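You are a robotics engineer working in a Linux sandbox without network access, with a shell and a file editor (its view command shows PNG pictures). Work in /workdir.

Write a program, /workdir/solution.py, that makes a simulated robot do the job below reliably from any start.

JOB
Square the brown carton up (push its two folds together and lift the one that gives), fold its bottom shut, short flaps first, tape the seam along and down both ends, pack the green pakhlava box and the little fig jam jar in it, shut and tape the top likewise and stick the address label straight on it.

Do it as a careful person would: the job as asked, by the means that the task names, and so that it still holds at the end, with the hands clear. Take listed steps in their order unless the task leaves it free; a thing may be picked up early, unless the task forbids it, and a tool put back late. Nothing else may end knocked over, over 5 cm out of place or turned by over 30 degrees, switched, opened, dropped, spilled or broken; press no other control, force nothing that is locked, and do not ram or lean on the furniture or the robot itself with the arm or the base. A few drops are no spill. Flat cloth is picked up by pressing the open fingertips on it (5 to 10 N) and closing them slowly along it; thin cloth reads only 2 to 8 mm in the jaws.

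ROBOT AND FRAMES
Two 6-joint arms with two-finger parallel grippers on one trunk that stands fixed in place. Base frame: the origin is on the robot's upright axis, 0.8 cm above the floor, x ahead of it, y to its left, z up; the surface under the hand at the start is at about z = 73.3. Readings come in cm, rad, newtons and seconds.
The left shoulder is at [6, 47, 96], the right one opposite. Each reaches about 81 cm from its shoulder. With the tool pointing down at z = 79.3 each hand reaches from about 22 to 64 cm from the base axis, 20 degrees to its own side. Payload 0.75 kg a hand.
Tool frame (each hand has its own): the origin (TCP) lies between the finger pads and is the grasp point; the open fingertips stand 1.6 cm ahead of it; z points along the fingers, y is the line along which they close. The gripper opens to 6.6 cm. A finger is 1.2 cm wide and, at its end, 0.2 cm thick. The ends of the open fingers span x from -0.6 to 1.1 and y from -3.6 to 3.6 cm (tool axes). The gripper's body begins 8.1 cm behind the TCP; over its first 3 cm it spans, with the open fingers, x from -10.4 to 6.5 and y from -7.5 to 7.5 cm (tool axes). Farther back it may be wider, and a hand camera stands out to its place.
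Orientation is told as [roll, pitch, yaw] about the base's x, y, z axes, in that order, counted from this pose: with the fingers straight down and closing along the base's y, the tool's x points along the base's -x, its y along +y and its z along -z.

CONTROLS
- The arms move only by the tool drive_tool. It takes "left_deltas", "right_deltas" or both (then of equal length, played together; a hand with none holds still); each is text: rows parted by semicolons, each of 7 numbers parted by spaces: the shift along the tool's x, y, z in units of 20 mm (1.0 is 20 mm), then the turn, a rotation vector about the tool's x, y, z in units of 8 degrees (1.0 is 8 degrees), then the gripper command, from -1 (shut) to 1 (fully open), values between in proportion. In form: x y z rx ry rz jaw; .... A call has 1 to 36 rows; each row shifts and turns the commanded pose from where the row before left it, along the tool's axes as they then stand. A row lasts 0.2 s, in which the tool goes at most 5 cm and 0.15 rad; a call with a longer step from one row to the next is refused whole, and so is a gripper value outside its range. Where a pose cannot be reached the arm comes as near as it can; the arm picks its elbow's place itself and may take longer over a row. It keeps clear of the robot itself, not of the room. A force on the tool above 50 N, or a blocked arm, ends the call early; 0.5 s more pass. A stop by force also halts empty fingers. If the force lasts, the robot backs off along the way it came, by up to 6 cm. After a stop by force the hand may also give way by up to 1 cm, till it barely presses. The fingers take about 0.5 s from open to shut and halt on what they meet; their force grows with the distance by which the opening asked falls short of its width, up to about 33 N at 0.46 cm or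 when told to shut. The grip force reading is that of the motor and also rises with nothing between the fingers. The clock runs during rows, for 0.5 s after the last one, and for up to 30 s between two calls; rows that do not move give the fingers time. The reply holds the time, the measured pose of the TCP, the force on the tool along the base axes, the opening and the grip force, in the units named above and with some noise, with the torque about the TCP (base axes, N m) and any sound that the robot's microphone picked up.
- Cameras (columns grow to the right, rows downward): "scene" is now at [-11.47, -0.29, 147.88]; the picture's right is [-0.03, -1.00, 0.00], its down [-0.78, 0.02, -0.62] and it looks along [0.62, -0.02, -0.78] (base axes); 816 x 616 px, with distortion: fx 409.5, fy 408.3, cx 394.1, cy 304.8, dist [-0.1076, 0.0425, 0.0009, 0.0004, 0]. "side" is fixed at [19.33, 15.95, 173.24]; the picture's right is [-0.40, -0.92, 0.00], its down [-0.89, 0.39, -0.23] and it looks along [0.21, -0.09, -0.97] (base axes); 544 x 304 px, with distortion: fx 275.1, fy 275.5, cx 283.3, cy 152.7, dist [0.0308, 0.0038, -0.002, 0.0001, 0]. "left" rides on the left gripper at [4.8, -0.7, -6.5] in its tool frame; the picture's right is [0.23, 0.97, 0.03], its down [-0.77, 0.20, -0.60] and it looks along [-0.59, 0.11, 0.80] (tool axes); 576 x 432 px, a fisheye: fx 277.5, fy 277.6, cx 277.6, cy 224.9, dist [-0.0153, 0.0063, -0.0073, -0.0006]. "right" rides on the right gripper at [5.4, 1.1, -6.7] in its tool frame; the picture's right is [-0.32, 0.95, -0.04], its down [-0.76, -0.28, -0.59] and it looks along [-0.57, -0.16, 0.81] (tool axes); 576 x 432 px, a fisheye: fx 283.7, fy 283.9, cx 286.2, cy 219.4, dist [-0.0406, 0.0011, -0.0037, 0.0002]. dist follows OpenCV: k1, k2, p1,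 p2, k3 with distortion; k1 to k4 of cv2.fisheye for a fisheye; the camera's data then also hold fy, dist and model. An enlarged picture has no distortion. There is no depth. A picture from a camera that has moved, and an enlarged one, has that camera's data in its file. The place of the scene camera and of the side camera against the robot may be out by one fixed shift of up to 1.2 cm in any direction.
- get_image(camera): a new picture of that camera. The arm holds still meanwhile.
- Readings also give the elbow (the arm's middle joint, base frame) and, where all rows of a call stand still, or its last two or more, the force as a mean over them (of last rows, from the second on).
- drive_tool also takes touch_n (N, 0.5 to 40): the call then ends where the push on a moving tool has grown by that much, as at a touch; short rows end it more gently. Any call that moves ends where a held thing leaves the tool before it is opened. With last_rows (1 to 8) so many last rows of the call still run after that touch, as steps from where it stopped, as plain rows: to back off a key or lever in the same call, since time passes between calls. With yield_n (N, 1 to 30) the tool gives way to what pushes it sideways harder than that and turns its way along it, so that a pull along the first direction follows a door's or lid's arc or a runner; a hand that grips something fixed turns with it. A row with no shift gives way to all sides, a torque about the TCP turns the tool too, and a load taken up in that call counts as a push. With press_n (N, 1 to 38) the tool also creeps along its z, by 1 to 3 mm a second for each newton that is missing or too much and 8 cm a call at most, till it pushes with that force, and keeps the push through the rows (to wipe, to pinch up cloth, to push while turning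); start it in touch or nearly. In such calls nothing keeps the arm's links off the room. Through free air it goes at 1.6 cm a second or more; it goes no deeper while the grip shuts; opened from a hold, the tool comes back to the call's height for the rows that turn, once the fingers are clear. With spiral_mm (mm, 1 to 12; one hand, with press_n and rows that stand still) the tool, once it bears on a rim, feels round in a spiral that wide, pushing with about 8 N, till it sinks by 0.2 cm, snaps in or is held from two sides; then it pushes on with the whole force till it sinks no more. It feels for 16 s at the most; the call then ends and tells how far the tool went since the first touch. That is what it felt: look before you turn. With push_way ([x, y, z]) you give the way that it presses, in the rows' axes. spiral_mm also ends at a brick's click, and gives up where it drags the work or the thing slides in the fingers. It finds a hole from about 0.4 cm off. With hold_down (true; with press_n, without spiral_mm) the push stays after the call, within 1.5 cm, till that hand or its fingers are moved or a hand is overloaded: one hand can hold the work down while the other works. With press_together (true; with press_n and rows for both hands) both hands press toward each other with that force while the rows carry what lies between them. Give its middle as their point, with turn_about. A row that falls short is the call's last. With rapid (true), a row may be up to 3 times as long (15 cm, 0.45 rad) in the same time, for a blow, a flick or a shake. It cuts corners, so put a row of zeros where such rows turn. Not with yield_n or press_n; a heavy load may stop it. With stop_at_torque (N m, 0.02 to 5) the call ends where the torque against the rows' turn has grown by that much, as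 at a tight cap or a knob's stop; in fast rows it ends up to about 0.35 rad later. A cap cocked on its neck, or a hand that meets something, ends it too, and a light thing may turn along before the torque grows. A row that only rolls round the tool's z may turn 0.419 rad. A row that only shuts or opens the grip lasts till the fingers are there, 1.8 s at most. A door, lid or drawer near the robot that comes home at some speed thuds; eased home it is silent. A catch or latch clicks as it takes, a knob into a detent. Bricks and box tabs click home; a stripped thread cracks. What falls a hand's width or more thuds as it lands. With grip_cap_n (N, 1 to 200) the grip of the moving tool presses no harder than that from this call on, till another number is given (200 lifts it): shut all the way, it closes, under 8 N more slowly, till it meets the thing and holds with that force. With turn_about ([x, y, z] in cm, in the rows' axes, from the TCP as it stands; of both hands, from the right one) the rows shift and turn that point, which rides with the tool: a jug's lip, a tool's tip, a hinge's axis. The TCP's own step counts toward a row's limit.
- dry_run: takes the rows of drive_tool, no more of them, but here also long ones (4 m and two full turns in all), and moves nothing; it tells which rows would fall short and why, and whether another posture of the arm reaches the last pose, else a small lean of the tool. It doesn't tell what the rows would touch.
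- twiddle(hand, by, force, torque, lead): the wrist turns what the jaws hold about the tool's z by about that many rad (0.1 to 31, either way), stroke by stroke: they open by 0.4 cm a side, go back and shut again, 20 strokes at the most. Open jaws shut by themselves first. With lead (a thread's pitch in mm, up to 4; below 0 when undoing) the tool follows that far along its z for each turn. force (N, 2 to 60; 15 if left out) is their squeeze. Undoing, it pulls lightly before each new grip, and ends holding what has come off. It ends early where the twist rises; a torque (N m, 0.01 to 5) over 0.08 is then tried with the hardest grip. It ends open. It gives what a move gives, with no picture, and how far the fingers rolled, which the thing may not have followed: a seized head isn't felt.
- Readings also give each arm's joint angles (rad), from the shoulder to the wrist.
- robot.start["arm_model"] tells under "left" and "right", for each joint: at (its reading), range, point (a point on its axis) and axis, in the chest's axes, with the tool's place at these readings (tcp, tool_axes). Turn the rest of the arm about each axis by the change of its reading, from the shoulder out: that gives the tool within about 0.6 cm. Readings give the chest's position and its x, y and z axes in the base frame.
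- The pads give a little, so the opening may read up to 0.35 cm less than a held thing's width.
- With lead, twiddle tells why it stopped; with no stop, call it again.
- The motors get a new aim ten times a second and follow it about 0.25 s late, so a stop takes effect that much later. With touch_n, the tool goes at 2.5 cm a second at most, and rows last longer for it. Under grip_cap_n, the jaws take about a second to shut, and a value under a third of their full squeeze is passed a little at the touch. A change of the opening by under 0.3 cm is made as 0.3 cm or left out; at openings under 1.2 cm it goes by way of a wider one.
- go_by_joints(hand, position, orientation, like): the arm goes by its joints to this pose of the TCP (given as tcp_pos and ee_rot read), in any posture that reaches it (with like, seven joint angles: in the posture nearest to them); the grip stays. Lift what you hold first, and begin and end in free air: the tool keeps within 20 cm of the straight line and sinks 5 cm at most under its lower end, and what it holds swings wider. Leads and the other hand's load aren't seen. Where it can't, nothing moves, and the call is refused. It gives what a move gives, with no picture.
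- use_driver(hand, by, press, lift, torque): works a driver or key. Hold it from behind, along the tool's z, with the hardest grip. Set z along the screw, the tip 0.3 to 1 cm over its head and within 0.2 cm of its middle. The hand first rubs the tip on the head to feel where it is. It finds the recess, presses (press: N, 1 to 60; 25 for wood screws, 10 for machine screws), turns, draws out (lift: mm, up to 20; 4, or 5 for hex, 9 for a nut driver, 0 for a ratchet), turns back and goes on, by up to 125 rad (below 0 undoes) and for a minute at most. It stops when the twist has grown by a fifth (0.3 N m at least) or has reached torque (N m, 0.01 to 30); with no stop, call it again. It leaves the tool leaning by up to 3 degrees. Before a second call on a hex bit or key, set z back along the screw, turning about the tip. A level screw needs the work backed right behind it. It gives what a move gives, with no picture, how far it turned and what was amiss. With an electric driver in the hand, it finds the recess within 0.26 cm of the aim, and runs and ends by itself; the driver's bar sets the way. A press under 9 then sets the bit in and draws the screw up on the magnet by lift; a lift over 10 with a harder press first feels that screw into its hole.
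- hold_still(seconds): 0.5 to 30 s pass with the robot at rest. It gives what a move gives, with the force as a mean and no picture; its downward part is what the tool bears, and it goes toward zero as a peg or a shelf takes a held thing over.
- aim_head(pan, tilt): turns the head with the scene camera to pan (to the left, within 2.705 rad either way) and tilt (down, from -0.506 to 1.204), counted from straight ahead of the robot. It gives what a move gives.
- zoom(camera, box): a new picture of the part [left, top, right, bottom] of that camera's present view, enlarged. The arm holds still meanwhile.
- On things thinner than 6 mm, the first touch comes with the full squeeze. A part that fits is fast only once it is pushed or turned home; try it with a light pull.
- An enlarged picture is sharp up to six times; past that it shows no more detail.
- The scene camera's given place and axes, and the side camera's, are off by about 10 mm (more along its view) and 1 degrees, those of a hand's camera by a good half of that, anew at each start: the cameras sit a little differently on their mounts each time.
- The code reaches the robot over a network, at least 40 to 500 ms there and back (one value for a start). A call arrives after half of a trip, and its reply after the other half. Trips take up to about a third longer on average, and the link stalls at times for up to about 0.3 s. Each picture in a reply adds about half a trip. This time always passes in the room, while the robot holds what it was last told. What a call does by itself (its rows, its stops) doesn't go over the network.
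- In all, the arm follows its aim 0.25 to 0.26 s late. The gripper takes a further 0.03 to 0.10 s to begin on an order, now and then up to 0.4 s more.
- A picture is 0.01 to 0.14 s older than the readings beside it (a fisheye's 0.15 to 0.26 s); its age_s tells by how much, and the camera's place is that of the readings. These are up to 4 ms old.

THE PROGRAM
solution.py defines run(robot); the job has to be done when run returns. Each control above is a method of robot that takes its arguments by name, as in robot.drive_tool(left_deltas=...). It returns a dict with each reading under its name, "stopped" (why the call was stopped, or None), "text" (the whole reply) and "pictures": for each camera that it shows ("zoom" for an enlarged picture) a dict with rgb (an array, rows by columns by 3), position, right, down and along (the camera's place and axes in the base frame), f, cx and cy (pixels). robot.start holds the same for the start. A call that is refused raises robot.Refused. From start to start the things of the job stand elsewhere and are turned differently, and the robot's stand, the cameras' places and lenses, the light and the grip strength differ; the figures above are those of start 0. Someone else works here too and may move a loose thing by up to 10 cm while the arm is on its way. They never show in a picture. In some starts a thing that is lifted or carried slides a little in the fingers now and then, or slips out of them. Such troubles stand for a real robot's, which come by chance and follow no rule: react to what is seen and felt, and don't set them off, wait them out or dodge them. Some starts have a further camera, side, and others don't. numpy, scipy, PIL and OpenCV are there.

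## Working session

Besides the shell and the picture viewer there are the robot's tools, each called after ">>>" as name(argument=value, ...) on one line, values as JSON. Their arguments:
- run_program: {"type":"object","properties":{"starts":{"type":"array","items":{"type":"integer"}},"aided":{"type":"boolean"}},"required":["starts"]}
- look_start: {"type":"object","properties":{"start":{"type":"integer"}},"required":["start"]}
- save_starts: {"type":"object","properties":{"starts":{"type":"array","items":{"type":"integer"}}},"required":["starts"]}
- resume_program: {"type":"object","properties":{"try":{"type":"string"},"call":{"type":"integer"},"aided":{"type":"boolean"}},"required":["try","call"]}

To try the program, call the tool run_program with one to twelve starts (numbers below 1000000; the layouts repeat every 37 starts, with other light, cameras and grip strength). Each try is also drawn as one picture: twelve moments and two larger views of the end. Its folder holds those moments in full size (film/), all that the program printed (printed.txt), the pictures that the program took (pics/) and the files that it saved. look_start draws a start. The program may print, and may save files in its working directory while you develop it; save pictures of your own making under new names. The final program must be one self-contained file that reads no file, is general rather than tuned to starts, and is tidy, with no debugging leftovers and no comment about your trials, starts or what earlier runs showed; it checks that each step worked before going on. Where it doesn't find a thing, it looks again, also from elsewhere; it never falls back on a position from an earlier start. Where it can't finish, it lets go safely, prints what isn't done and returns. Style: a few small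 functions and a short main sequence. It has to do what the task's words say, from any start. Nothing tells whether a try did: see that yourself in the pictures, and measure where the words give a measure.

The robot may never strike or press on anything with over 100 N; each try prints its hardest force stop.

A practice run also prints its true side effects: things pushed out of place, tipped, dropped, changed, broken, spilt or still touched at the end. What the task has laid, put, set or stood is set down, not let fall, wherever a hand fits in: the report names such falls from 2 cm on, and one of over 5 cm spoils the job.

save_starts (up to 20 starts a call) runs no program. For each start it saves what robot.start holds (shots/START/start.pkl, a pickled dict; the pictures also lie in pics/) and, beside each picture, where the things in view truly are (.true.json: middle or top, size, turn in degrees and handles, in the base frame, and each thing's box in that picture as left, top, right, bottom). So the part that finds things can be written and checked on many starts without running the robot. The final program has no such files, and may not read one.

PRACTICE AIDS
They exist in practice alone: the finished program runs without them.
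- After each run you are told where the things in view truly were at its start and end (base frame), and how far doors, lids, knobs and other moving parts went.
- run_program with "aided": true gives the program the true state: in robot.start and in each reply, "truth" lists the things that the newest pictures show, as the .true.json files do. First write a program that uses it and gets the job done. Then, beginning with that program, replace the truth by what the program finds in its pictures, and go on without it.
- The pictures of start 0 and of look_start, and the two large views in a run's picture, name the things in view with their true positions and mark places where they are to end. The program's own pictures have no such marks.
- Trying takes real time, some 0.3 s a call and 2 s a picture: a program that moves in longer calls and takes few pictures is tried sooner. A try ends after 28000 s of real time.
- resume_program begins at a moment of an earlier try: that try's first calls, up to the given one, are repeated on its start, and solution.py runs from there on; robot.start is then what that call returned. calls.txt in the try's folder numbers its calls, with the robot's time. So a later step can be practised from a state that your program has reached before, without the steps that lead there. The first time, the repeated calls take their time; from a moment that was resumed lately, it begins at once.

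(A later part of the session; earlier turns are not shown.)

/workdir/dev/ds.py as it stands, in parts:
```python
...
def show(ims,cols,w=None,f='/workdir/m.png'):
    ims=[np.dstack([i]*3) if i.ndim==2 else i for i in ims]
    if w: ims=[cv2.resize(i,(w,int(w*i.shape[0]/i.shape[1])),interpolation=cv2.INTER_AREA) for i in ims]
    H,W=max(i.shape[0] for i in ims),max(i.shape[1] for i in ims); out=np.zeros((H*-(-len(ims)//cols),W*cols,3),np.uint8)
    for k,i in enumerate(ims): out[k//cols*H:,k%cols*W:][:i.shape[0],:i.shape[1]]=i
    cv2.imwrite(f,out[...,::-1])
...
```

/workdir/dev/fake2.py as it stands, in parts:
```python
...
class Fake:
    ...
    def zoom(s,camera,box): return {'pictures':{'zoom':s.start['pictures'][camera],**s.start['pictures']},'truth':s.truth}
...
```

View /workdir/runs/126_start26/film.png

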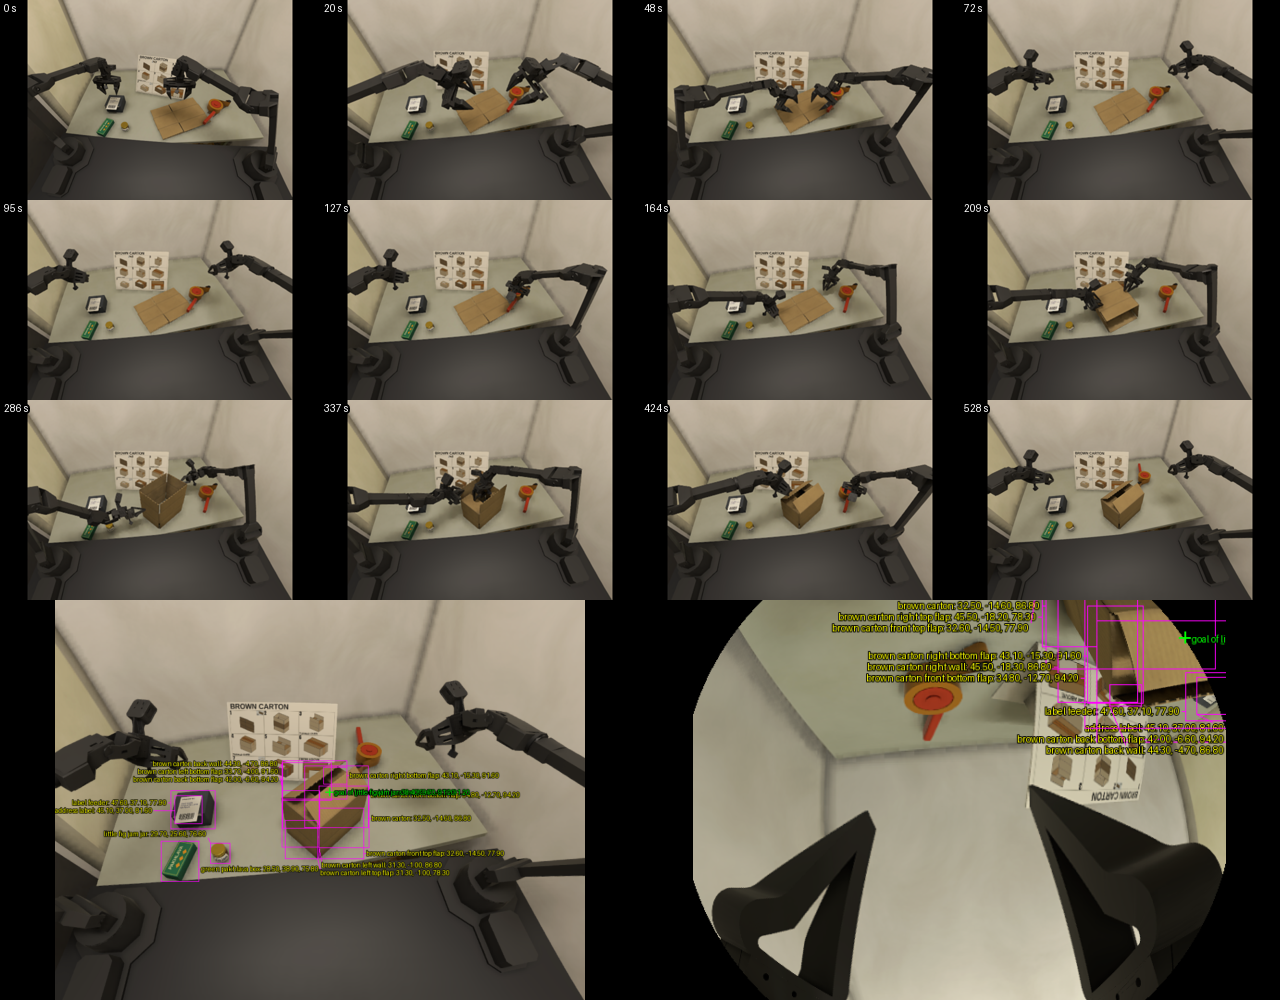

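View /workdir/runs/126_start31/film.png

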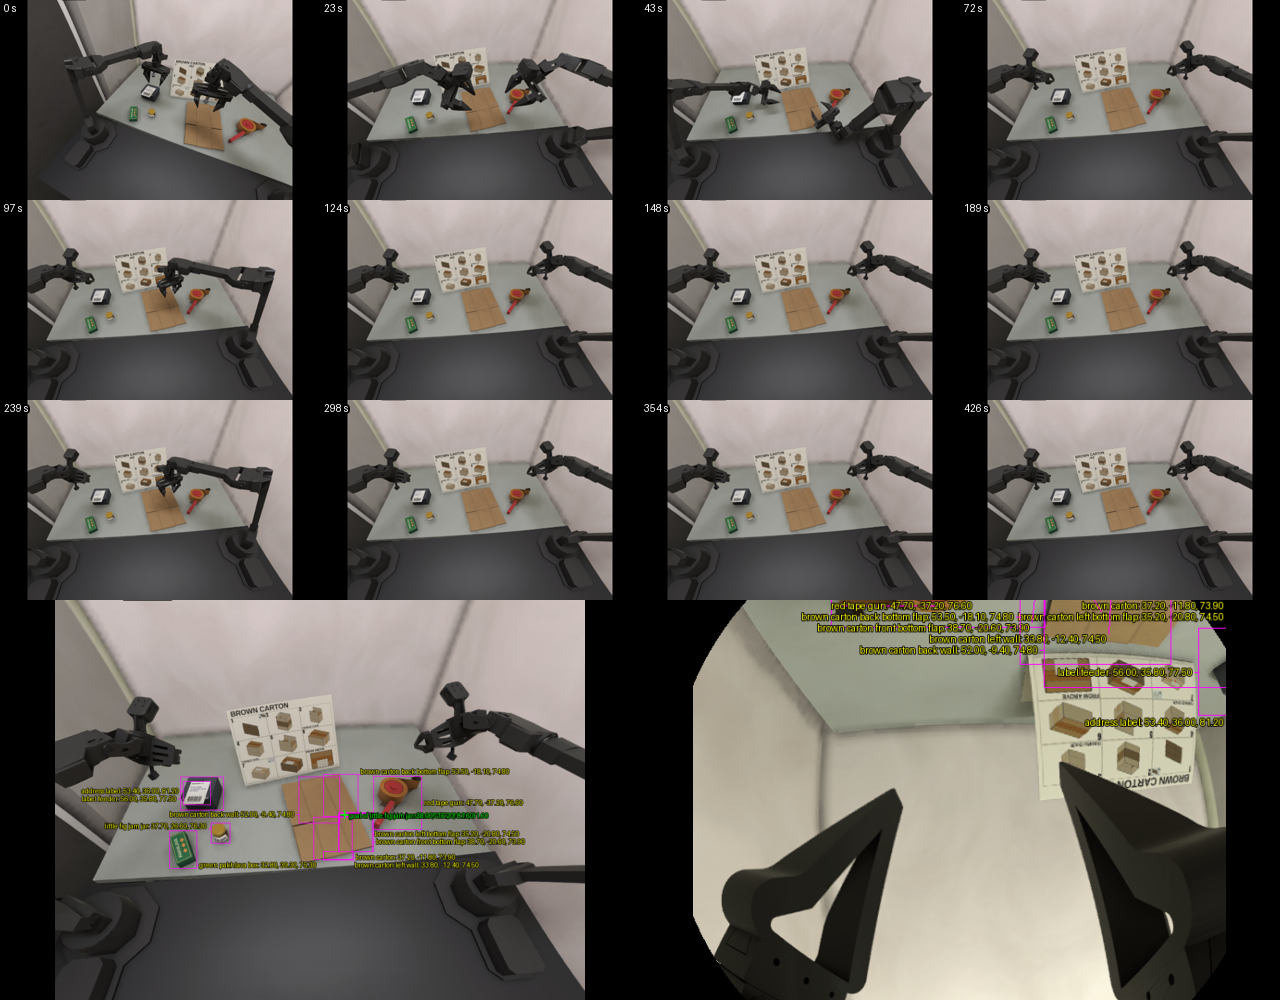

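View /workdir/runs/126_start33/film.png

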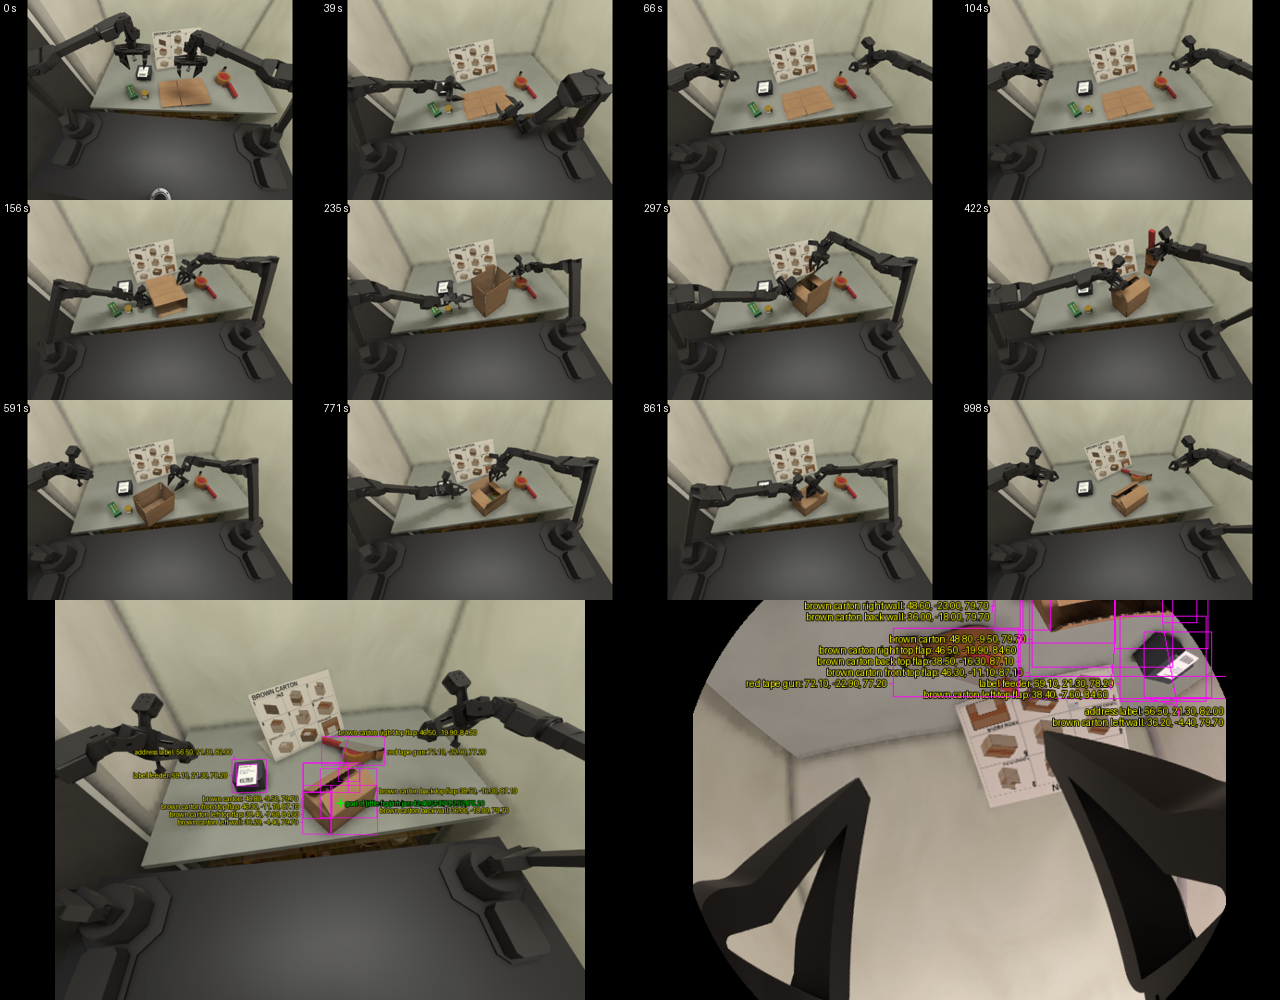

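```bash
cd /workdir && cp solution.py final_126.py && ls runs/126_start26 runs/126_start26/film; tail -45 runs/126_start26/calls.txt | cut -c1-200; for s in 27 28 29 30 32 33 34 35; do echo == $s; grep -n -i -E "left the tool|thud|stopped" runs/126_start$s/calls.txt | cut -c1-200; done
```

```text
runs/126_start26:
calls.txt
film
film.png
pics
printed.txt
solution.py

runs/126_start26/film:
00_0s.png
01_20s.png
02_48s.png
03_72s.png
04_95s.png
05_127s.png
06_164s.png
07_209s.png
08_286s.png
09_337s.png
10_424s.png
11_528s.png
167 416.8 s drive_tool
168 417.0 s zoom
169 419.1 s zoom
170 424.3 s drive_tool
171 424.5 s zoom
172 429.1 s drive_tool
173 430.8 s drive_tool
174 436.3 s drive_tool
175 436.5 s zoom
176 444.0 s drive_tool
177 444.3 s zoom
178 446.2 s zoom
179 448.1 s drive_tool
180 448.3 s zoom
181 449.6 s drive_tool
182 451.9 s drive_tool
183 454.8 s drive_tool
184 456.5 s drive_tool
185 459.1 s drive_tool
186 459.4 s zoom
187 461.4 s zoom
188 471.4 s drive_tool
189 472.4 s go_by_joints
190 473.4 s drive_tool
191 475.2 s drive_tool
192 477.0 s drive_tool
193 477.3 s zoom
194 479.5 s zoom
195 487.9 s drive_tool
196 489.7 s drive_tool
197 491.5 s drive_tool
198 491.8 s zoom
199 493.9 s zoom
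200 502.2 s drive_tool
201 504.0 s drive_tool
202 505.9 s drive_tool
203 506.2 s zoom
204 508.2 s zoom
205 516.6 s drive_tool
206 518.5 s drive_tool
207 520.3 s drive_tool
208 523.6 s drive_tool
209 524.6 s go_by_joints
210 525.6 s drive_tool
211 528.4 s drive_tool
== 27
== 28
== 29
== 30
== 32
== 33
== 34
== 35
```

```bash
cd /workdir; cat src/z_dev.py; cat build.py; cat sm.sh lg.sh fks.sh; cat dev/ds.py
```

```text
# ======================= DEV HOOK =======================
import pickle, traceback, time
np.set_printoptions(precision=1, suppress=True, linewidth=200)
_LOG = open('log.txt', 'w'); _REC = open('rec.pkl', 'wb'); _N = [CALL0, 0.0, '']
NAMES = 'ready survey aside room square t1 bshort bfar bnear blong btape t2 t3 slide spread box jar back tshort tfar tnear tlong ttape label lay press'.split()
def log(*a): print(*a, file=_LOG, flush=True)
def F(v, n=1): return ','.join('%.*f' % (n, x) for x in v)
def FF(T): return F(place(T)) + '/%.0f' % yaw_of(T)
class Spy:
    def __init__(s, r): s.r = r; s.start = r.start; s.Refused = r.Refused; s.truth = {}
    def __getattr__(s, name):
        def f(**k):
            r = getattr(s.r, name)(**k); _N[0] += 1; _N[1] = r.get('clock', _N[1]); s.last = r
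            if r.get('pictures') and name == 'zoom': s.truth = {t['name']: t for t in r.get('truth', [])}; s.pic = r['pictures']['zoom']; s.cam = k['camera']
            return r
        return f
_call = Arms.call
def call(self, control, **k):
    try: _call(self, control, **k)
    finally:
        r = self.robot.last
        who = [f for f in traceback.extract_stack() if f.name not in ('call', 'spy', 'play', 'glide', 'move', 'run', '<lambda>', 'wait', 'attempt', 'sweep')][-1]
        hs = [h for h in HANDS if h + '_deltas' in k or k.get('hand') == h]
        extra = [l for l in r['text'].split('\n') if not l.startswith(('clock', 'left_', 'right_', 'left joints', 'right joints', 'chest', 'head', 'stops so'))]
        log('  .', _N[0], '%s:%d' % (who.name, who.lineno), *['%s e=%s r%.0f F=%s w%.1f' % (h[0], F(place(self[h].at - self[h].pose)), norm(difference(self[h].at, self[h].pose)[3:]), F(r.get(h + '_ft_force', []), 0), self[h].opening) for h in hs], *([] if FAKE else extra))
        a = self[RIGHT]
        if who.name == 'roll': log('    roller', F(place(inv(JOB.rim) @ a.at @ a.nose)), 'q', F(a.measured, 0))
        if who.name == 'open_to': log('    chord', '%.2f' % norm(place(a.at @ shift(y=-a.opening / 2) - self[LEFT].at @ shift(-0.5))))
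        if _N[2] in OPT.get('trace', '').split(','):
            look_at(JOB, CARTON); record(JOB, 'trace')
            if CARTON in JOB.robot.truth: log('     ', _N[0], FF(inv(JOB.carton) @ true_carton(JOB)), true_text(JOB))
Arms.call = call
def true_carton(job):
    T = job.robot.truth; c = T.get(CARTON)
    if not c: return None
    st = job.stance; yaw = wrap(c['yaw'] + 70, 180) - 70
    th = [t['now'] for n, t in T.items() if n.endswith(('left wall', 'right wall'))] + [180 - t['now'] for n, t in T.items() if n.endswith('back wall')] + [88]
    return spot(*c['centre'][:2], job.table, yaw) @ shift(7.5 * cos(th[0]), {2: 7.7, 4: -7.7}.get(st, 0))
def true_text(job):
    T = job.robot.truth; c = T.get(CARTON)
    if not c: return ''
    dz = c['centre'][2] - job.table - [.2, .2, 12.7, 15.6, 5.3][job.stance]; dt = c.get('tilt', 0) - [0, 0, 90, 180, 90][job.stance]
    return ('dz%.1f tilt %s ' % (dz, dt) if abs(dz) > .55 or abs(dt) > 1 else '') + ' '.join(sorted(''.join(w[0] for w in n.split()[2:4])[::-1] + '=%d' % t['now'] for n, t in T.items() if abs(t.get('now', 0)) > 2.5 and 'back wall' not in n))
def record(job, kind, **extra):
    if FAKE: return
    cv2.imwrite('v%03d.jpg' % _N[0], np.ascontiguousarray(job.robot.pic['rgb'][..., ::-1]), [cv2.IMWRITE_JPEG_QUALITY, 96, cv2.IMWRITE_JPEG_SAMPLING_FACTOR, cv2.IMWRITE_JPEG_SAMPLING_FACTOR_444])
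    pickle.dump(dict(n=_N[0], kind=kind, cam=job.robot.cam, step=_N[2], pic={k: v for k, v in job.robot.pic.items() if k != 'rgb'}, truth=job.robot.truth, state=snapshot(job), **extra), _REC); _REC.flush()
def plain(v):
    if isinstance(v, Block): return ('B', v.frame, v.size)
    if isinstance(v, Load): return ('L', [plain(x) for x in v])
    if isinstance(v, dict): return {k: plain(x) for k, x in v.items() if k != 'rgb'}
    if isinstance(v, list): return [plain(x) for x in v]
    return v
def rich(v):
    if isinstance(v, tuple) and len(v) == 2 and isinstance(v[0], str): return Load(*rich(v[1]))
    if isinstance(v, tuple) and len(v) == 3 and isinstance(v[0], str): return Block(*v[1:])
    if isinstance(v, dict): return {k: rich(x) for k, x in v.items()}
    if isinstance(v, list): return [rich(x) for x in v]
    return v
def snapshot(job): return plain(dict(job={k: v for k, v in vars(job).items() if k not in ('robot', 'arms')}, arms={h: vars(a) for h, a in job.arms.items()}))
def wrapped(name, after):
    inner = globals()[name]
    def f(*a):
        out = inner(*a)
        try: after(out, *a)
        except Exception as e: log('hook error', name, repr(e))
        return out
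    globals()[name] = f
def _located(out, job, picture, model):
    q, f, v = out; record(job, model.name, frame=picture.frame, grey=picture.grey, result=out); t = job.robot.truth.get(model.name)
    T = None if not t else true_carton(job) if model.name == CARTON else spot(*t['centre'], t['yaw'])
    log(' ', _N[0], 'SEE', model.name.split()[-1], job.robot.cam[0], 'q%.2f' % q, FF(f), 'd', FF(inv(model.frame) @ f), 'v', F(v[:1] if model.name == CARTON else v * 100, 0), *(['err', F(place(f - T)[:2]) + '/%.1f' % wrap(yaw_of(f) - yaw_of(T), 180), true_text(job) if model.name == CARTON else ''] if t else []))
wrapped('locate', _located)
def _gun(out, job, *_):
    a = job.arms[RIGHT]; record(job, 'held ' + GUN); t = job.robot.truth.get(GUN); log('  gun: grip', F(place(a.load.grip)), 'dip %.0f' % atan(-a.load.grip[2, 2], a.load.grip[0, 2]), 'true', t and F(carried(inv(a.at @ inv(a.load.grip)), [t['centre']])[0] - (0, 0, 2.9)))
wrapped('find_gun_in_hand', _gun)
def _tape(out, picture, xs, zs):
    c = [np.log(np.median(colours_at(picture, xs, y + np.linspace(-0.8, 0.8, 9), zs), 0) + 4) for y in (-4.8, 0, 4.8)]; d = c[1] - (c[0] + c[2]) / 2
    if np.size(xs) == 1 and zs[1] > -2: record(JOB, 'tape', frame=JOB.rim @ picture.frame)
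    if not out or abs(np.mean(xs)) > 9: log('  TAPE %.0f' % np.mean(xs), '%.2f' % (d @ (2, -1, 0)), F(d * 100, 0), out)
wrapped('shows_tape', _tape)
def _packed(out, job, name): record(job, 'packed ' + name); log('  PACKED', out)
wrapped('is_packed', _packed)
wrapped('feeder_is_bare', lambda out, job: (record(job, 'bare'), log('  BARE', _N[0], out)))
wrapped('calibrate', lambda out, job: log('CAL cam', F(difference(job.mount, np.eye(4)), 2), *[F(a.zeros, 2) for a in job.arms.values()]))
wrapped('choose_spots', lambda out, job: log('  work', FF(job.work_spot), 'pack', FF(job.pack_spot), 'edge', FF(job.edge), 'table %.2f' % job.table, *[F(job.things[n].size) for n in (BOX, JAR)]))
wrapped('roomiest', lambda i, *rooms: log('  rooms', traceback.extract_stack()[-3].name, i, F(np.array(rooms)[:, i])))
wrapped('best_fit', lambda out, signs, shape, spans: spans == [4, 4, 30] and log('  LABEL', F(out), '%.2f' % np.average(signs, weights=shape(*out))))
_back = back_off
def back_off(job):
    import sys
    log('RETRY', sys.exc_info()[1]); _back(job)
if FAKE:
    def find(job, name, leeway=0):
        look_at(job, name)
        if name == CARTON:
            if _N[2] == 'survey': job.carton = true_carton(job)
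            return job.carton
        if _N[2] == 'survey':
            t = job.robot.truth[name]; job.things[name] = Block(spot(*t['centre'][:2], job.table + 7.5 * (name == LABEL), t['yaw']), np.array(t['size']) * ((.83, .83, 1) if name == JAR else 1))
        return job.things[name].frame
    def find_table(job): look(job, (45, 0, 74), 9); job.table = job.robot.truth[CARTON]['foot_top_z'][0]; job.edge = spot(np.clip(place(true_carton(job))[0] - 13, 21, 31.5), -5, job.table, 0)
    def find_wall(job): return Block(shift(0, job.robot.truth[GUN]['centre'][1] - 41, 74), (200, 20, 100))
    def see_fingertips(picture, arm, reach): return [(t, project(picture, place(arm.at @ shift(*t)))) for t in np.array([(0, 3, 0), (0, -3, 0)])]
    def touch_down(job, hand, pose, height): job.arms.move(hand, pose)
    def find_gun_in_hand(job, *_): job.arms[RIGHT].load = job.arms[RIGHT].load._replace(grip=aim(-2.9, -1.75, 1, 0, 41, 180))
    def confirm_flaps(job, which, angle): job.upper_flaps[which] = angle
    def find_fallen_gun(job): return ON_PLATE, None
    def roller_beside_seam(job): return 0
    def is_packed(job, name): job.park(); return True
    def is_spread(job): job.park(); return True
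    find_stance = check_label = shows_tape = feeder_is_bare = lambda *a: True
def run(robot):
    global JOB
    spy = Spy(robot)
    if RESUME: spy.start = spy.hold_still(seconds=0.5)
    JOB = job = Job(spy); first = 0
    if RESUME:
        s = rich(pickle.loads(RESUME)); vars(job).update(s['job']); first = NAMES.index(FROM)
        if 'gun_home' in s['job'] and job.gun_home: job.gun_places = [job.gun_home.frame]
        job.lens['rgb'] = np.zeros((616, 816, 3), np.uint8)
        for h in HANDS: vars(job.arms[h]).update(s['arms'][h]); job.arms[h].read(spy.start)
    try:
        for name, (_, *step) in list(zip(NAMES, STEPS, strict=True))[first:]:
            _N[2] = name; log('STEP', name, _N[0], 't=%.0f' % _N[1]); pickle.dump((_N[0], snapshot(job)), open('at_%s.pkl' % name, 'wb'))
            if name == UNTIL: break
            attempt(job, *step)
        log('DONE', _N[0], 't=%.0f' % _N[1])
    except Exception as e:
        log('FAILED', _N[2], repr(e), [(f.name, f.lineno) for f in traceback.extract_tb(e.__traceback__)[1:]])
        if isinstance(e, Trouble): give_up(job)
    if not FAKE and job.carton is not None:
        look_at(job, CARTON); record(job, 'end')
"""build.py [final] | [fake] [until=STEP] [from=RUN:STEP]"""
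import sys,glob,pickle
a=dict((x.split('=')+[''])[:2] for x in sys.argv[1:])
src=''.join(open(f).read() for f in sorted(glob.glob('/workdir/src/[a-y]_*.py')))
if 'final' not in a:
    res,frm,n=None,None,0
    if 'from' in a:
        run,frm=a['from'].split(':'); d=glob.glob(f'/workdir/runs/{run}*')[0]; n,s=pickle.load(open(f'{d}/at_{frm}.pkl','rb'))
        if 'rec' in a:
            f=open(f'{d}/rec.pkl','rb')
            while n<int(a['rec']): r=pickle.load(f); n,s=r['n'],r['state']
        res=pickle.dumps(s); print('resume',d.split('/')[-1],'call',n)
    src+=f"\nFAKE={'fake' in a}; UNTIL={a.get('until')!r}; FROM={frm!r}; CALL0={n}; OPT={a!r}\nRESUME={res!r}\n"+open('/workdir/src/z_dev.py').read()+(open('/workdir/'+a['x']).read() if 'x' in a else '')
open('/tmp/fake_solution.py' if 'fake' in a else '/workdir/solution.py','w').write(src)
#!/bin/bash
cd /workdir; python3 dev/sm.py "$@"
#!/bin/bash
# lg.sh RUN [fromstep] : short log of every start ; lg.sh RUN_startN from to : with the moves
cd /workdir
short() { sed -E 's/,7[345]\.[0-9]\//\//g; s/,-?0.0\//\//; s/(wl=[0-9]+) wr=[0-9]+/\1/; s/ bb=90 bf=90( bl=(89|90))?( br=(89|90))?//' | cut -c1-${W:-200}; }
if [ -n "$3" ]; then sed -n "/STEP $2 /,/STEP $3 /p" runs/$1*/log.txt | grep -v '^  END\| d -\?0.0,-\?0.0,-\?0.0/-\?0 ' | short; else
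for d in runs/$1*; do echo "== $d"; sed -n "/STEP ${2:-square} /,\$p" $d/log.txt | grep -v '^  \. \|rooms\| d -\?0.0,-\?0.0,-\?0.0/-\?0 \|^   th \|^floor\|^  END' | short | sed -E 's/ CARTON / /; s/^STEP ([a-z0-9]+) .*/@\1/' | tr '\n' ';' | sed 's/@/\n/g; s/;  */; /g'; echo; done; fi
#!/bin/bash
/workdir/fk.sh "$@" | sed -E 's/ready.r.q4=0|lay.both.gap=-2.[0-9]|spread.r.q3=0|back.l.q3=0| edge [^|]*| pack [^ ]*|work //g; s/\.0//g; s/DONE [0-9]+ t=[0-9]+/OK/; s/ +/ /g; s/.*#//' | cut -c1-200
"""dataset helpers"""
import glob,pickle,sys,os
exec(''.join(open(f).read() for f in sorted(glob.glob('/workdir/src/[a-y]_*.py'))))
np.set_printoptions(precision=2,suppress=True,linewidth=200)
def rich(v):
    if isinstance(v, tuple) and len(v) == 2 and isinstance(v[0], str): return Load(*rich(v[1]))
    if isinstance(v, tuple) and len(v) == 3 and isinstance(v[0], str): return Block(*v[1:])
    if isinstance(v, dict): return {k: rich(x) for k, x in v.items()}
    if isinstance(v, list): return [rich(x) for x in v]
    return v
def recs(d):
    d=glob.glob('/workdir/runs/'+d)[0] if not d.startswith('/') else d
    out=[]; f=open(d+'/rec.pkl','rb')
    while True:
        try: r=pickle.load(f)
        except EOFError: return out
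        r['file']='%s/v%03d.jpg'%(d,r['n']); r['state']=rich(r['state']); out.append(r)
def pic(r): return Picture(cv2.imread(r['file'])[...,::-1].copy(),camera_frame(r['pic'])@r['state']['job']['mount'],r['pic']['f'],(r['pic']['cx'],r['pic']['cy']),r.get('grey',0))
def rectify(c,frame,w,h,res):
    i,j=np.meshgrid(np.arange(int(w*res)),np.arange(int(h*res)))
    uv=project(c,carried(frame,np.stack([i/res-w/2,h/2-j/res,0*i],-1))).astype(np.float32)
    return cv2.remap(np.ascontiguousarray(c.rgb),uv[...,0],uv[...,1],cv2.INTER_CUBIC)
def show(ims,cols,w=None,f='/workdir/m.png'):
    ims=[np.dstack([i]*3) if i.ndim==2 else i for i in ims]
    if w: ims=[cv2.resize(i,(w,int(w*i.shape[0]/i.shape[1])),interpolation=cv2.INTER_AREA) for i in ims]
    H,W=max(i.shape[0] for i in ims),max(i.shape[1] for i in ims); out=np.zeros((H*-(-len(ims)//cols),W*cols,3),np.uint8)
    for k,i in enumerate(ims): out[k//cols*H:,k%cols*W:][:i.shape[0],:i.shape[1]]=i
    cv2.imwrite(f,out[...,::-1])
def F(v, n=1): return ','.join('%.*f' % (n, x) for x in v)
def FF(T): return F(place(T)) + '/%.0f' % yaw_of(T)
def armof(r,h):
    a=Arm.__new__(Arm); vars(a).update(r['state']['arms'][h]); return a
def jobof(r):
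    j=Job.__new__(Job); vars(j).update(r['state']['job']); j.arms={h:armof(r,h) for h in HANDS}; return j
def true_state(r):
    """frame, angle, flaps of the carton in a record"""
    T=r['truth']; J=r['state']['job']; c=T[CARTON]; st=J['stance']; yaw=wrap(c['yaw']+70,180)-70
    th=([t['now'] for n,t in T.items() if n.endswith(('left wall','right wall'))]+[180-t['now'] for n,t in T.items() if n.endswith('back wall')]+[88])[0]
    fl=J['flaps'].copy()
    for e,en,order in((0,'bottom',('left','right','back','front')),(1,'top',('left','right','front','back'))):
        for i,s in enumerate(order):
            t=T.get(f'brown carton {s} {en} flap')
            if t: fl[e,i]=t['now']
    return spot(*c['centre'][:2],r['table'],yaw)@shift(7.5*cos(th),{2:7.7,4:-7.7}.get(st,0)),th,fl
def allrecs(*pats):
    for p in pats:
        for d in sorted(glob.glob('/workdir/runs/'+p)):
            R=recs(d); z=[r['truth'][CARTON]['foot_top_z'][0] for r in R if r['kind']=='wide' and CARTON in r['truth']][0]
            for r in R: r['table']=z; r['run']=d.split('/')[-1].replace('start','')
            yield R
def cyl(r,z0,z1): return np.array([(r*cos(a),r*sin(a),z) for a in range(0,360,20) for z in(z0,z1)])
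def draw(P,parts,im=None,col=(0,255,255),crop=0):
    im=np.uint8(np.clip(P.rgb,0,255)).copy() if im is None else im
    for p in parts: cv2.polylines(im,[cv2.convexHull(np.int32(project(P,p)*16))],True,col,1,cv2.LINE_AA,4)
    if crop:
        uv=project(P,np.vstack(parts)); c=(uv.min(0)+uv.max(0))/2; h=max((uv.max(0)-uv.min(0))*(1,4/3))*crop
        im=cv2.getRectSubPix(im,(int(h),int(h*.75)),tuple(map(float,c)))
    return im
def prep(R):
    w=[r for r in R if r['kind']=='wide'][1]; P=pic(w); t=rectify(P,spot(50,-5,74,-90),110,34,2).reshape(-1,3); grey=np.float32(np.median(t[t.min(1)>np.median(t.min(1))],0))
    for r in R: r['grey']=grey
    P=fpic(w); t=tints(P); s=np.float32(np.where(t[...,2]>-.45,1,-1))
    x,yaw=best_fit(s,lambda x,yaw: silhouette(P,[np.vstack([carried(spot(26+x,-5,w['table'],yaw),[(0,-45,0),(0,45,0)]),[(50,-50,74),(50,40,74)]])]),[10,10])
    for r in R: r['edge']=spot(26+x,-5,w['table'],yaw)
def fpic(r): P=pic(r); return P._replace(rgb=blur(np.float32(P.rgb),1))
def vjob(r):
    j=jobof(r); j.edge=r['edge']; j.table=r['table']; return j
```

```bash
cd /workdir && grep -l -E "left the tool|slipped out" runs/*/printed.txt | tr '\n' ' '; ls dev | tr '\n' ' '; ls runs/126_start33/pics | tail -20
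```

```text
runs/126_start26/printed.txt runs/126_start33/printed.txt cal.py design.py ds.py e1.py e10.py e11.py e12.py e13.py e14.py e15.py e16.py e17.py e18.py e19.py e2.py e20.py e21.py e22.py e23.py e24.py e25.py e26.py e27.py e28.py e29.py e3.py e30.py e4.py e5.py e6.py e7.py e8.py e9.py fake.py fake2.py gun.py guns.json kin.py lib0.py lib1.py sm.py sq.py st.py st2.py st3.py sysid.py t123.py top.py tp.py tp2.py up.py vrep.py vtest.py vw.py walls.pkl x1.py x106.py x111.py x115.py x117.py x119.py x121.py x124.py x2.py x3.py x4.py x5.py xw.py 389_zoom.json
389_zoom.png
391_zoom.json
391_zoom.png
398_zoom.json
398_zoom.png
399_zoom.json
399_zoom.png
405_zoom.json
405_zoom.png
406_zoom.json
406_zoom.png
411_zoom.json
411_zoom.png
412_zoom.json
412_zoom.png
416_zoom.json
416_zoom.png
417_zoom.json
417_zoom.png
```

```bash
cd /workdir && for f in $(grep -l -E "left the tool|slipped out" runs/*/log.txt); do echo "== $f"; awk '/^STEP/{s=$2} /left the tool/ && /^  \./{print s, prev; print s, $0; n=1} n&&/SEE gun/{print; n=0} /^  \./{prev=$0}' $f | sed -E 's/ e=[^ ]* r[0-9]+ F=[^ ]*//g; s/: the held thing.*//; s/stopped in //' | cut -c1-130 | tr '\n' '|'; echo; done 2>/dev/null | tail -60; sed -n '/^33[0-9] /,/^35[0-9] /p' runs/126_start33/calls.txt | tr '\n' ';'
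```

```text
== runs/069_start6/log.txt
room   . 44 grip:370 r w2.2|room   . 45 rise:676 r w0.0 row 5 (right hand)|
== runs/073_start19/log.txt
room   . 45 grip:408 r w2.2|room   . 46 rise:717 r w0.0 row 5 (right hand)|
== runs/077_start19/log.txt
btape   . 207 grip:417 r w2.2|btape   . 208 travel:388 r w0.0 row 16 (right hand)|
== runs/088_start19/log.txt
jar   . 323 grip:424 l w4.6|jar   . 324 rise:963 l w0.7 row 5 (left hand)|  412 SEE gun s q1.20 45.7,-43.9,73.3/-2 d 0.0,-0.0,0.0/-0 v 100,100 err -0.8,0.8/0.4 |
== runs/092_start41/log.txt
ttape   . 341 travel:395 r w2.2|ttape   . 342 set_down:1244 r w0.0 row 8 (right hand)|  345 SEE gun s q1.25 56.8,-46.4,73.4/24 d 2.4,0.9,0.0/-0 v 100,100 err -0.9,0.1/-0.5 |
== runs/092_start47/log.txt
btape   . 171 lay_tape:1302 l w5.0|btape   . 172 travel:395 r w0.0 heard: thud row 36 (right hand)|  175 SEE gun s q1.07 54.4,-49.6,74.8/75 d -1.0,-3.1,0.0/42 v 100,100 err -0.9,0.8/1.2 |
== runs/098_start44/log.txt
square   . 107 open_to:1072 l w3.0 r w3.6|square   . 109 rise:974 r w3.6 row 3 (right hand)|
== runs/100_start44/log.txt
square   . 107 open_to:1072 l w3.0 r w3.6|square   . 109 bend_past_square:1107 l w3.0 row 4 (right hand)|
== runs/101_start44/log.txt
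square   . 111 open_to:1072 l w3.0 r w3.5|square   . 113 bend_past_square:1109 l w3.0 row 1 (right hand)|
== runs/103_start44/log.txt
square   . 111 open_carton:1103 r w5.8|square   . 113 bend_past_square:1110 l w3.0 row 3 (right hand)|
== runs/108_start74/log.txt
ttape   . 351 travel:395 r w2.2|ttape   . 352 travel:395 r w0.0 row 10 (right hand)|  355 SEE gun s q1.32 52.5,-43.9,73.2/32 d 5.5,7.7,0.0/20 v 100,100 err 0.1,0.1/-0.2 |
== runs/108_start83/log.txt
ttape   . 321 grip:424 r w2.2|ttape   . 322 travel:395 r w0.0 row 11 (right hand)|  326 SEE gun s q1.08 45.1,-52.8,73.3/-20 d -1.0,-6.6,0.0/-3 v 100,100 err 1.0,1.2/1.3 |
== runs/110_start23/log.txt
btape   . 180 travel:395 r w2.2|btape   . 181 set_down:1269 r w0.0 row 1 (right hand)|  184 SEE gun s q0.31 43.9,-62.5,74.4/17 d -1.6,-4.3,0.0/-7 v 100,100 err -0.0,-0.8/-22.5 |
== runs/112_start75/log.txt
btape   . 167 travel:395 r w2.2|btape   . 169 travel:395 l w6.6 r w0.0 heard: thud row 21 (right hand)|  173 SEE gun s q0.73 96.5,-50.3,73.8/51 d 38.8,13.8,0.0/74 v 100,100|
== runs/114_start81/log.txt
btape   . 192 travel:396 r w2.2|btape   . 193 set_down:1334 r w0.0 row 7 (right hand)|  196 SEE gun s q1.11 56.5,-50.5,73.1/64 d -0.2,-3.6,0.0/13 v 100,100 err -1.3,0.3/-0.1 |
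== runs/118_start114/log.txt
btape   . 188 lay_tape:1396 l w5.0|btape   . 189 travel:396 r w0.0 heard: thud row 21 (right hand)|  192 SEE gun s q1.23 48.4,-52.6,74.3/25 d 0.8,6.1,0.0/-11 v 100,100|
== runs/118_start124/log.txt
btape   . 274 grip:425 r w2.2|btape   . 275 travel:396 r w0.0 row 8 (right hand)|  279 SEE gun s q1.14 54.9,-60.1,74.9/-17 d -0.2,-4.3,0.0/1 v 100,100 err -0.3,-0.7/-0.8 |ttape   . 556 grip:425 r w2.2|ttape   . 557 travel:396 r w0.0 row 7 (right hand)|  561 SEE gun s q1.20 56.3,-53.8,74.9/-17 d 1.5,-1.2,0.0/-2 v 100,100 err -0.2,-0.7/-0.1 |
== runs/118_start134/log.txt
btape   . 223 lay_tape:1380 l w6.5|btape   . 224 roll:1366 l w6.5 r w0.0 heard: thud row 11 (right hand)|  228 SEE gun s q0.22 59.0,-58.6,74.4/140 d 13.9,-6.5,0.0/116 v 100,100|
== runs/122_start164/log.txt
ttape   . 399 grip:425 r w2.2|ttape   . 400 travel:396 r w0.0 row 6 (right hand)|  404 SEE gun s q1.17 38.1,-52.6,75.0/66 d 0.3,1.0,0.0/3 v 100,100 err -0.7,0.0/1.3 |
== runs/123_start134/log.txt
btape   . 202 travel:398 r w2.2|btape   . 203 travel:398 r w0.0 heard: thud row 3 (right hand)|  206 SEE gun s q0.69 46.1,-63.0,74.4/64 d 0.7,-5.6,0.0/42 v 100,100 err -5.2,2.9/4.9 |btape   . 341 travel:398 r w2.2|btape   . 342 travel:398 r w0.0 row 30 (right hand)|  345 SEE gun s q0.60 46.9,-60.0,74.4/124 d -11.7,-9.1,0.0/-85 v 100,100 err -10.5,13.9/-1.4 |
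== runs/123_start151/log.txt
jar   . 268 grip:427 l w4.6|jar   . 269 rise:1023 l w1.0 row 12 (left hand)|  361 SEE gun s q1.19 51.4,-57.4,74.1/38 d -0.0,-0.0,0.0/-0 v 100,100 err -0.6,0.2/0.5 |
330 880.2 s zoom;331 885.4 s drive_tool;332 886.9 s drive_tool;333 893.6 s drive_tool;334 893.9 s zoom;335 904.5 s drive_tool;336 905.9 s drive_tool;337 906.1 s zoom;338 908.6 s zoom;339 912.6 s drive_tool;340 912.9 s zoom;341 914.5 s drive_tool;342 916.7 s drive_tool;343 921.0 s drive_tool;344 922.9 s drive_tool;345 924.7 s drive_tool;346 926.5 s drive_tool;347 926.8 s zoom;348 929.0 s zoom;349 939.0 s drive_tool;350 940.1 s go_by_joints;
```

```bash
cd /workdir && cat > /tmp/v.py <<'E'
import sys; sys.path.insert(0,'dev')
from ds import *
import glob
def last(d,n): return sorted(glob.glob(f'runs/{d}/pics/*zoom.png'))[n]
fs=[last('126_start26',-1),last('126_start33',-1),last('126_start31',-3),last('126_start31',-1)]
print(fs)
show([cv2.imread(f)[...,::-1] for f in fs],2,640)
E
python3 /tmp/v.py; cat fk.sh; wc dev/fake2.py
```

```text
['runs/126_start26/pics/244_zoom.png', 'runs/126_start33/pics/417_zoom.png', 'runs/126_start31/pics/219_zoom.png', 'runs/126_start31/pics/223_zoom.png']
#!/bin/bash
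cd /workdir; python3 build.py fake; sed -i "s/\[Z\] < -1.5:/[Z] < -15:/" /tmp/fake_solution.py; export OMP_NUM_THREADS=1 OPENBLAS_NUM_THREADS=1
printf '%s\n' ${@:-$(seq 0 19)} | xargs -P2 -n1 python3 dev/fake2.py | sort -n | sed -E 's/,7[345]\.[0-9]\//\//g; s/cpu [0-9]+ //; s/ (survey.r.q4|(room|.tape).r.q5)=0//g; s/ table [^|]*//'
  55  247 4346 dev/fake2.py
```

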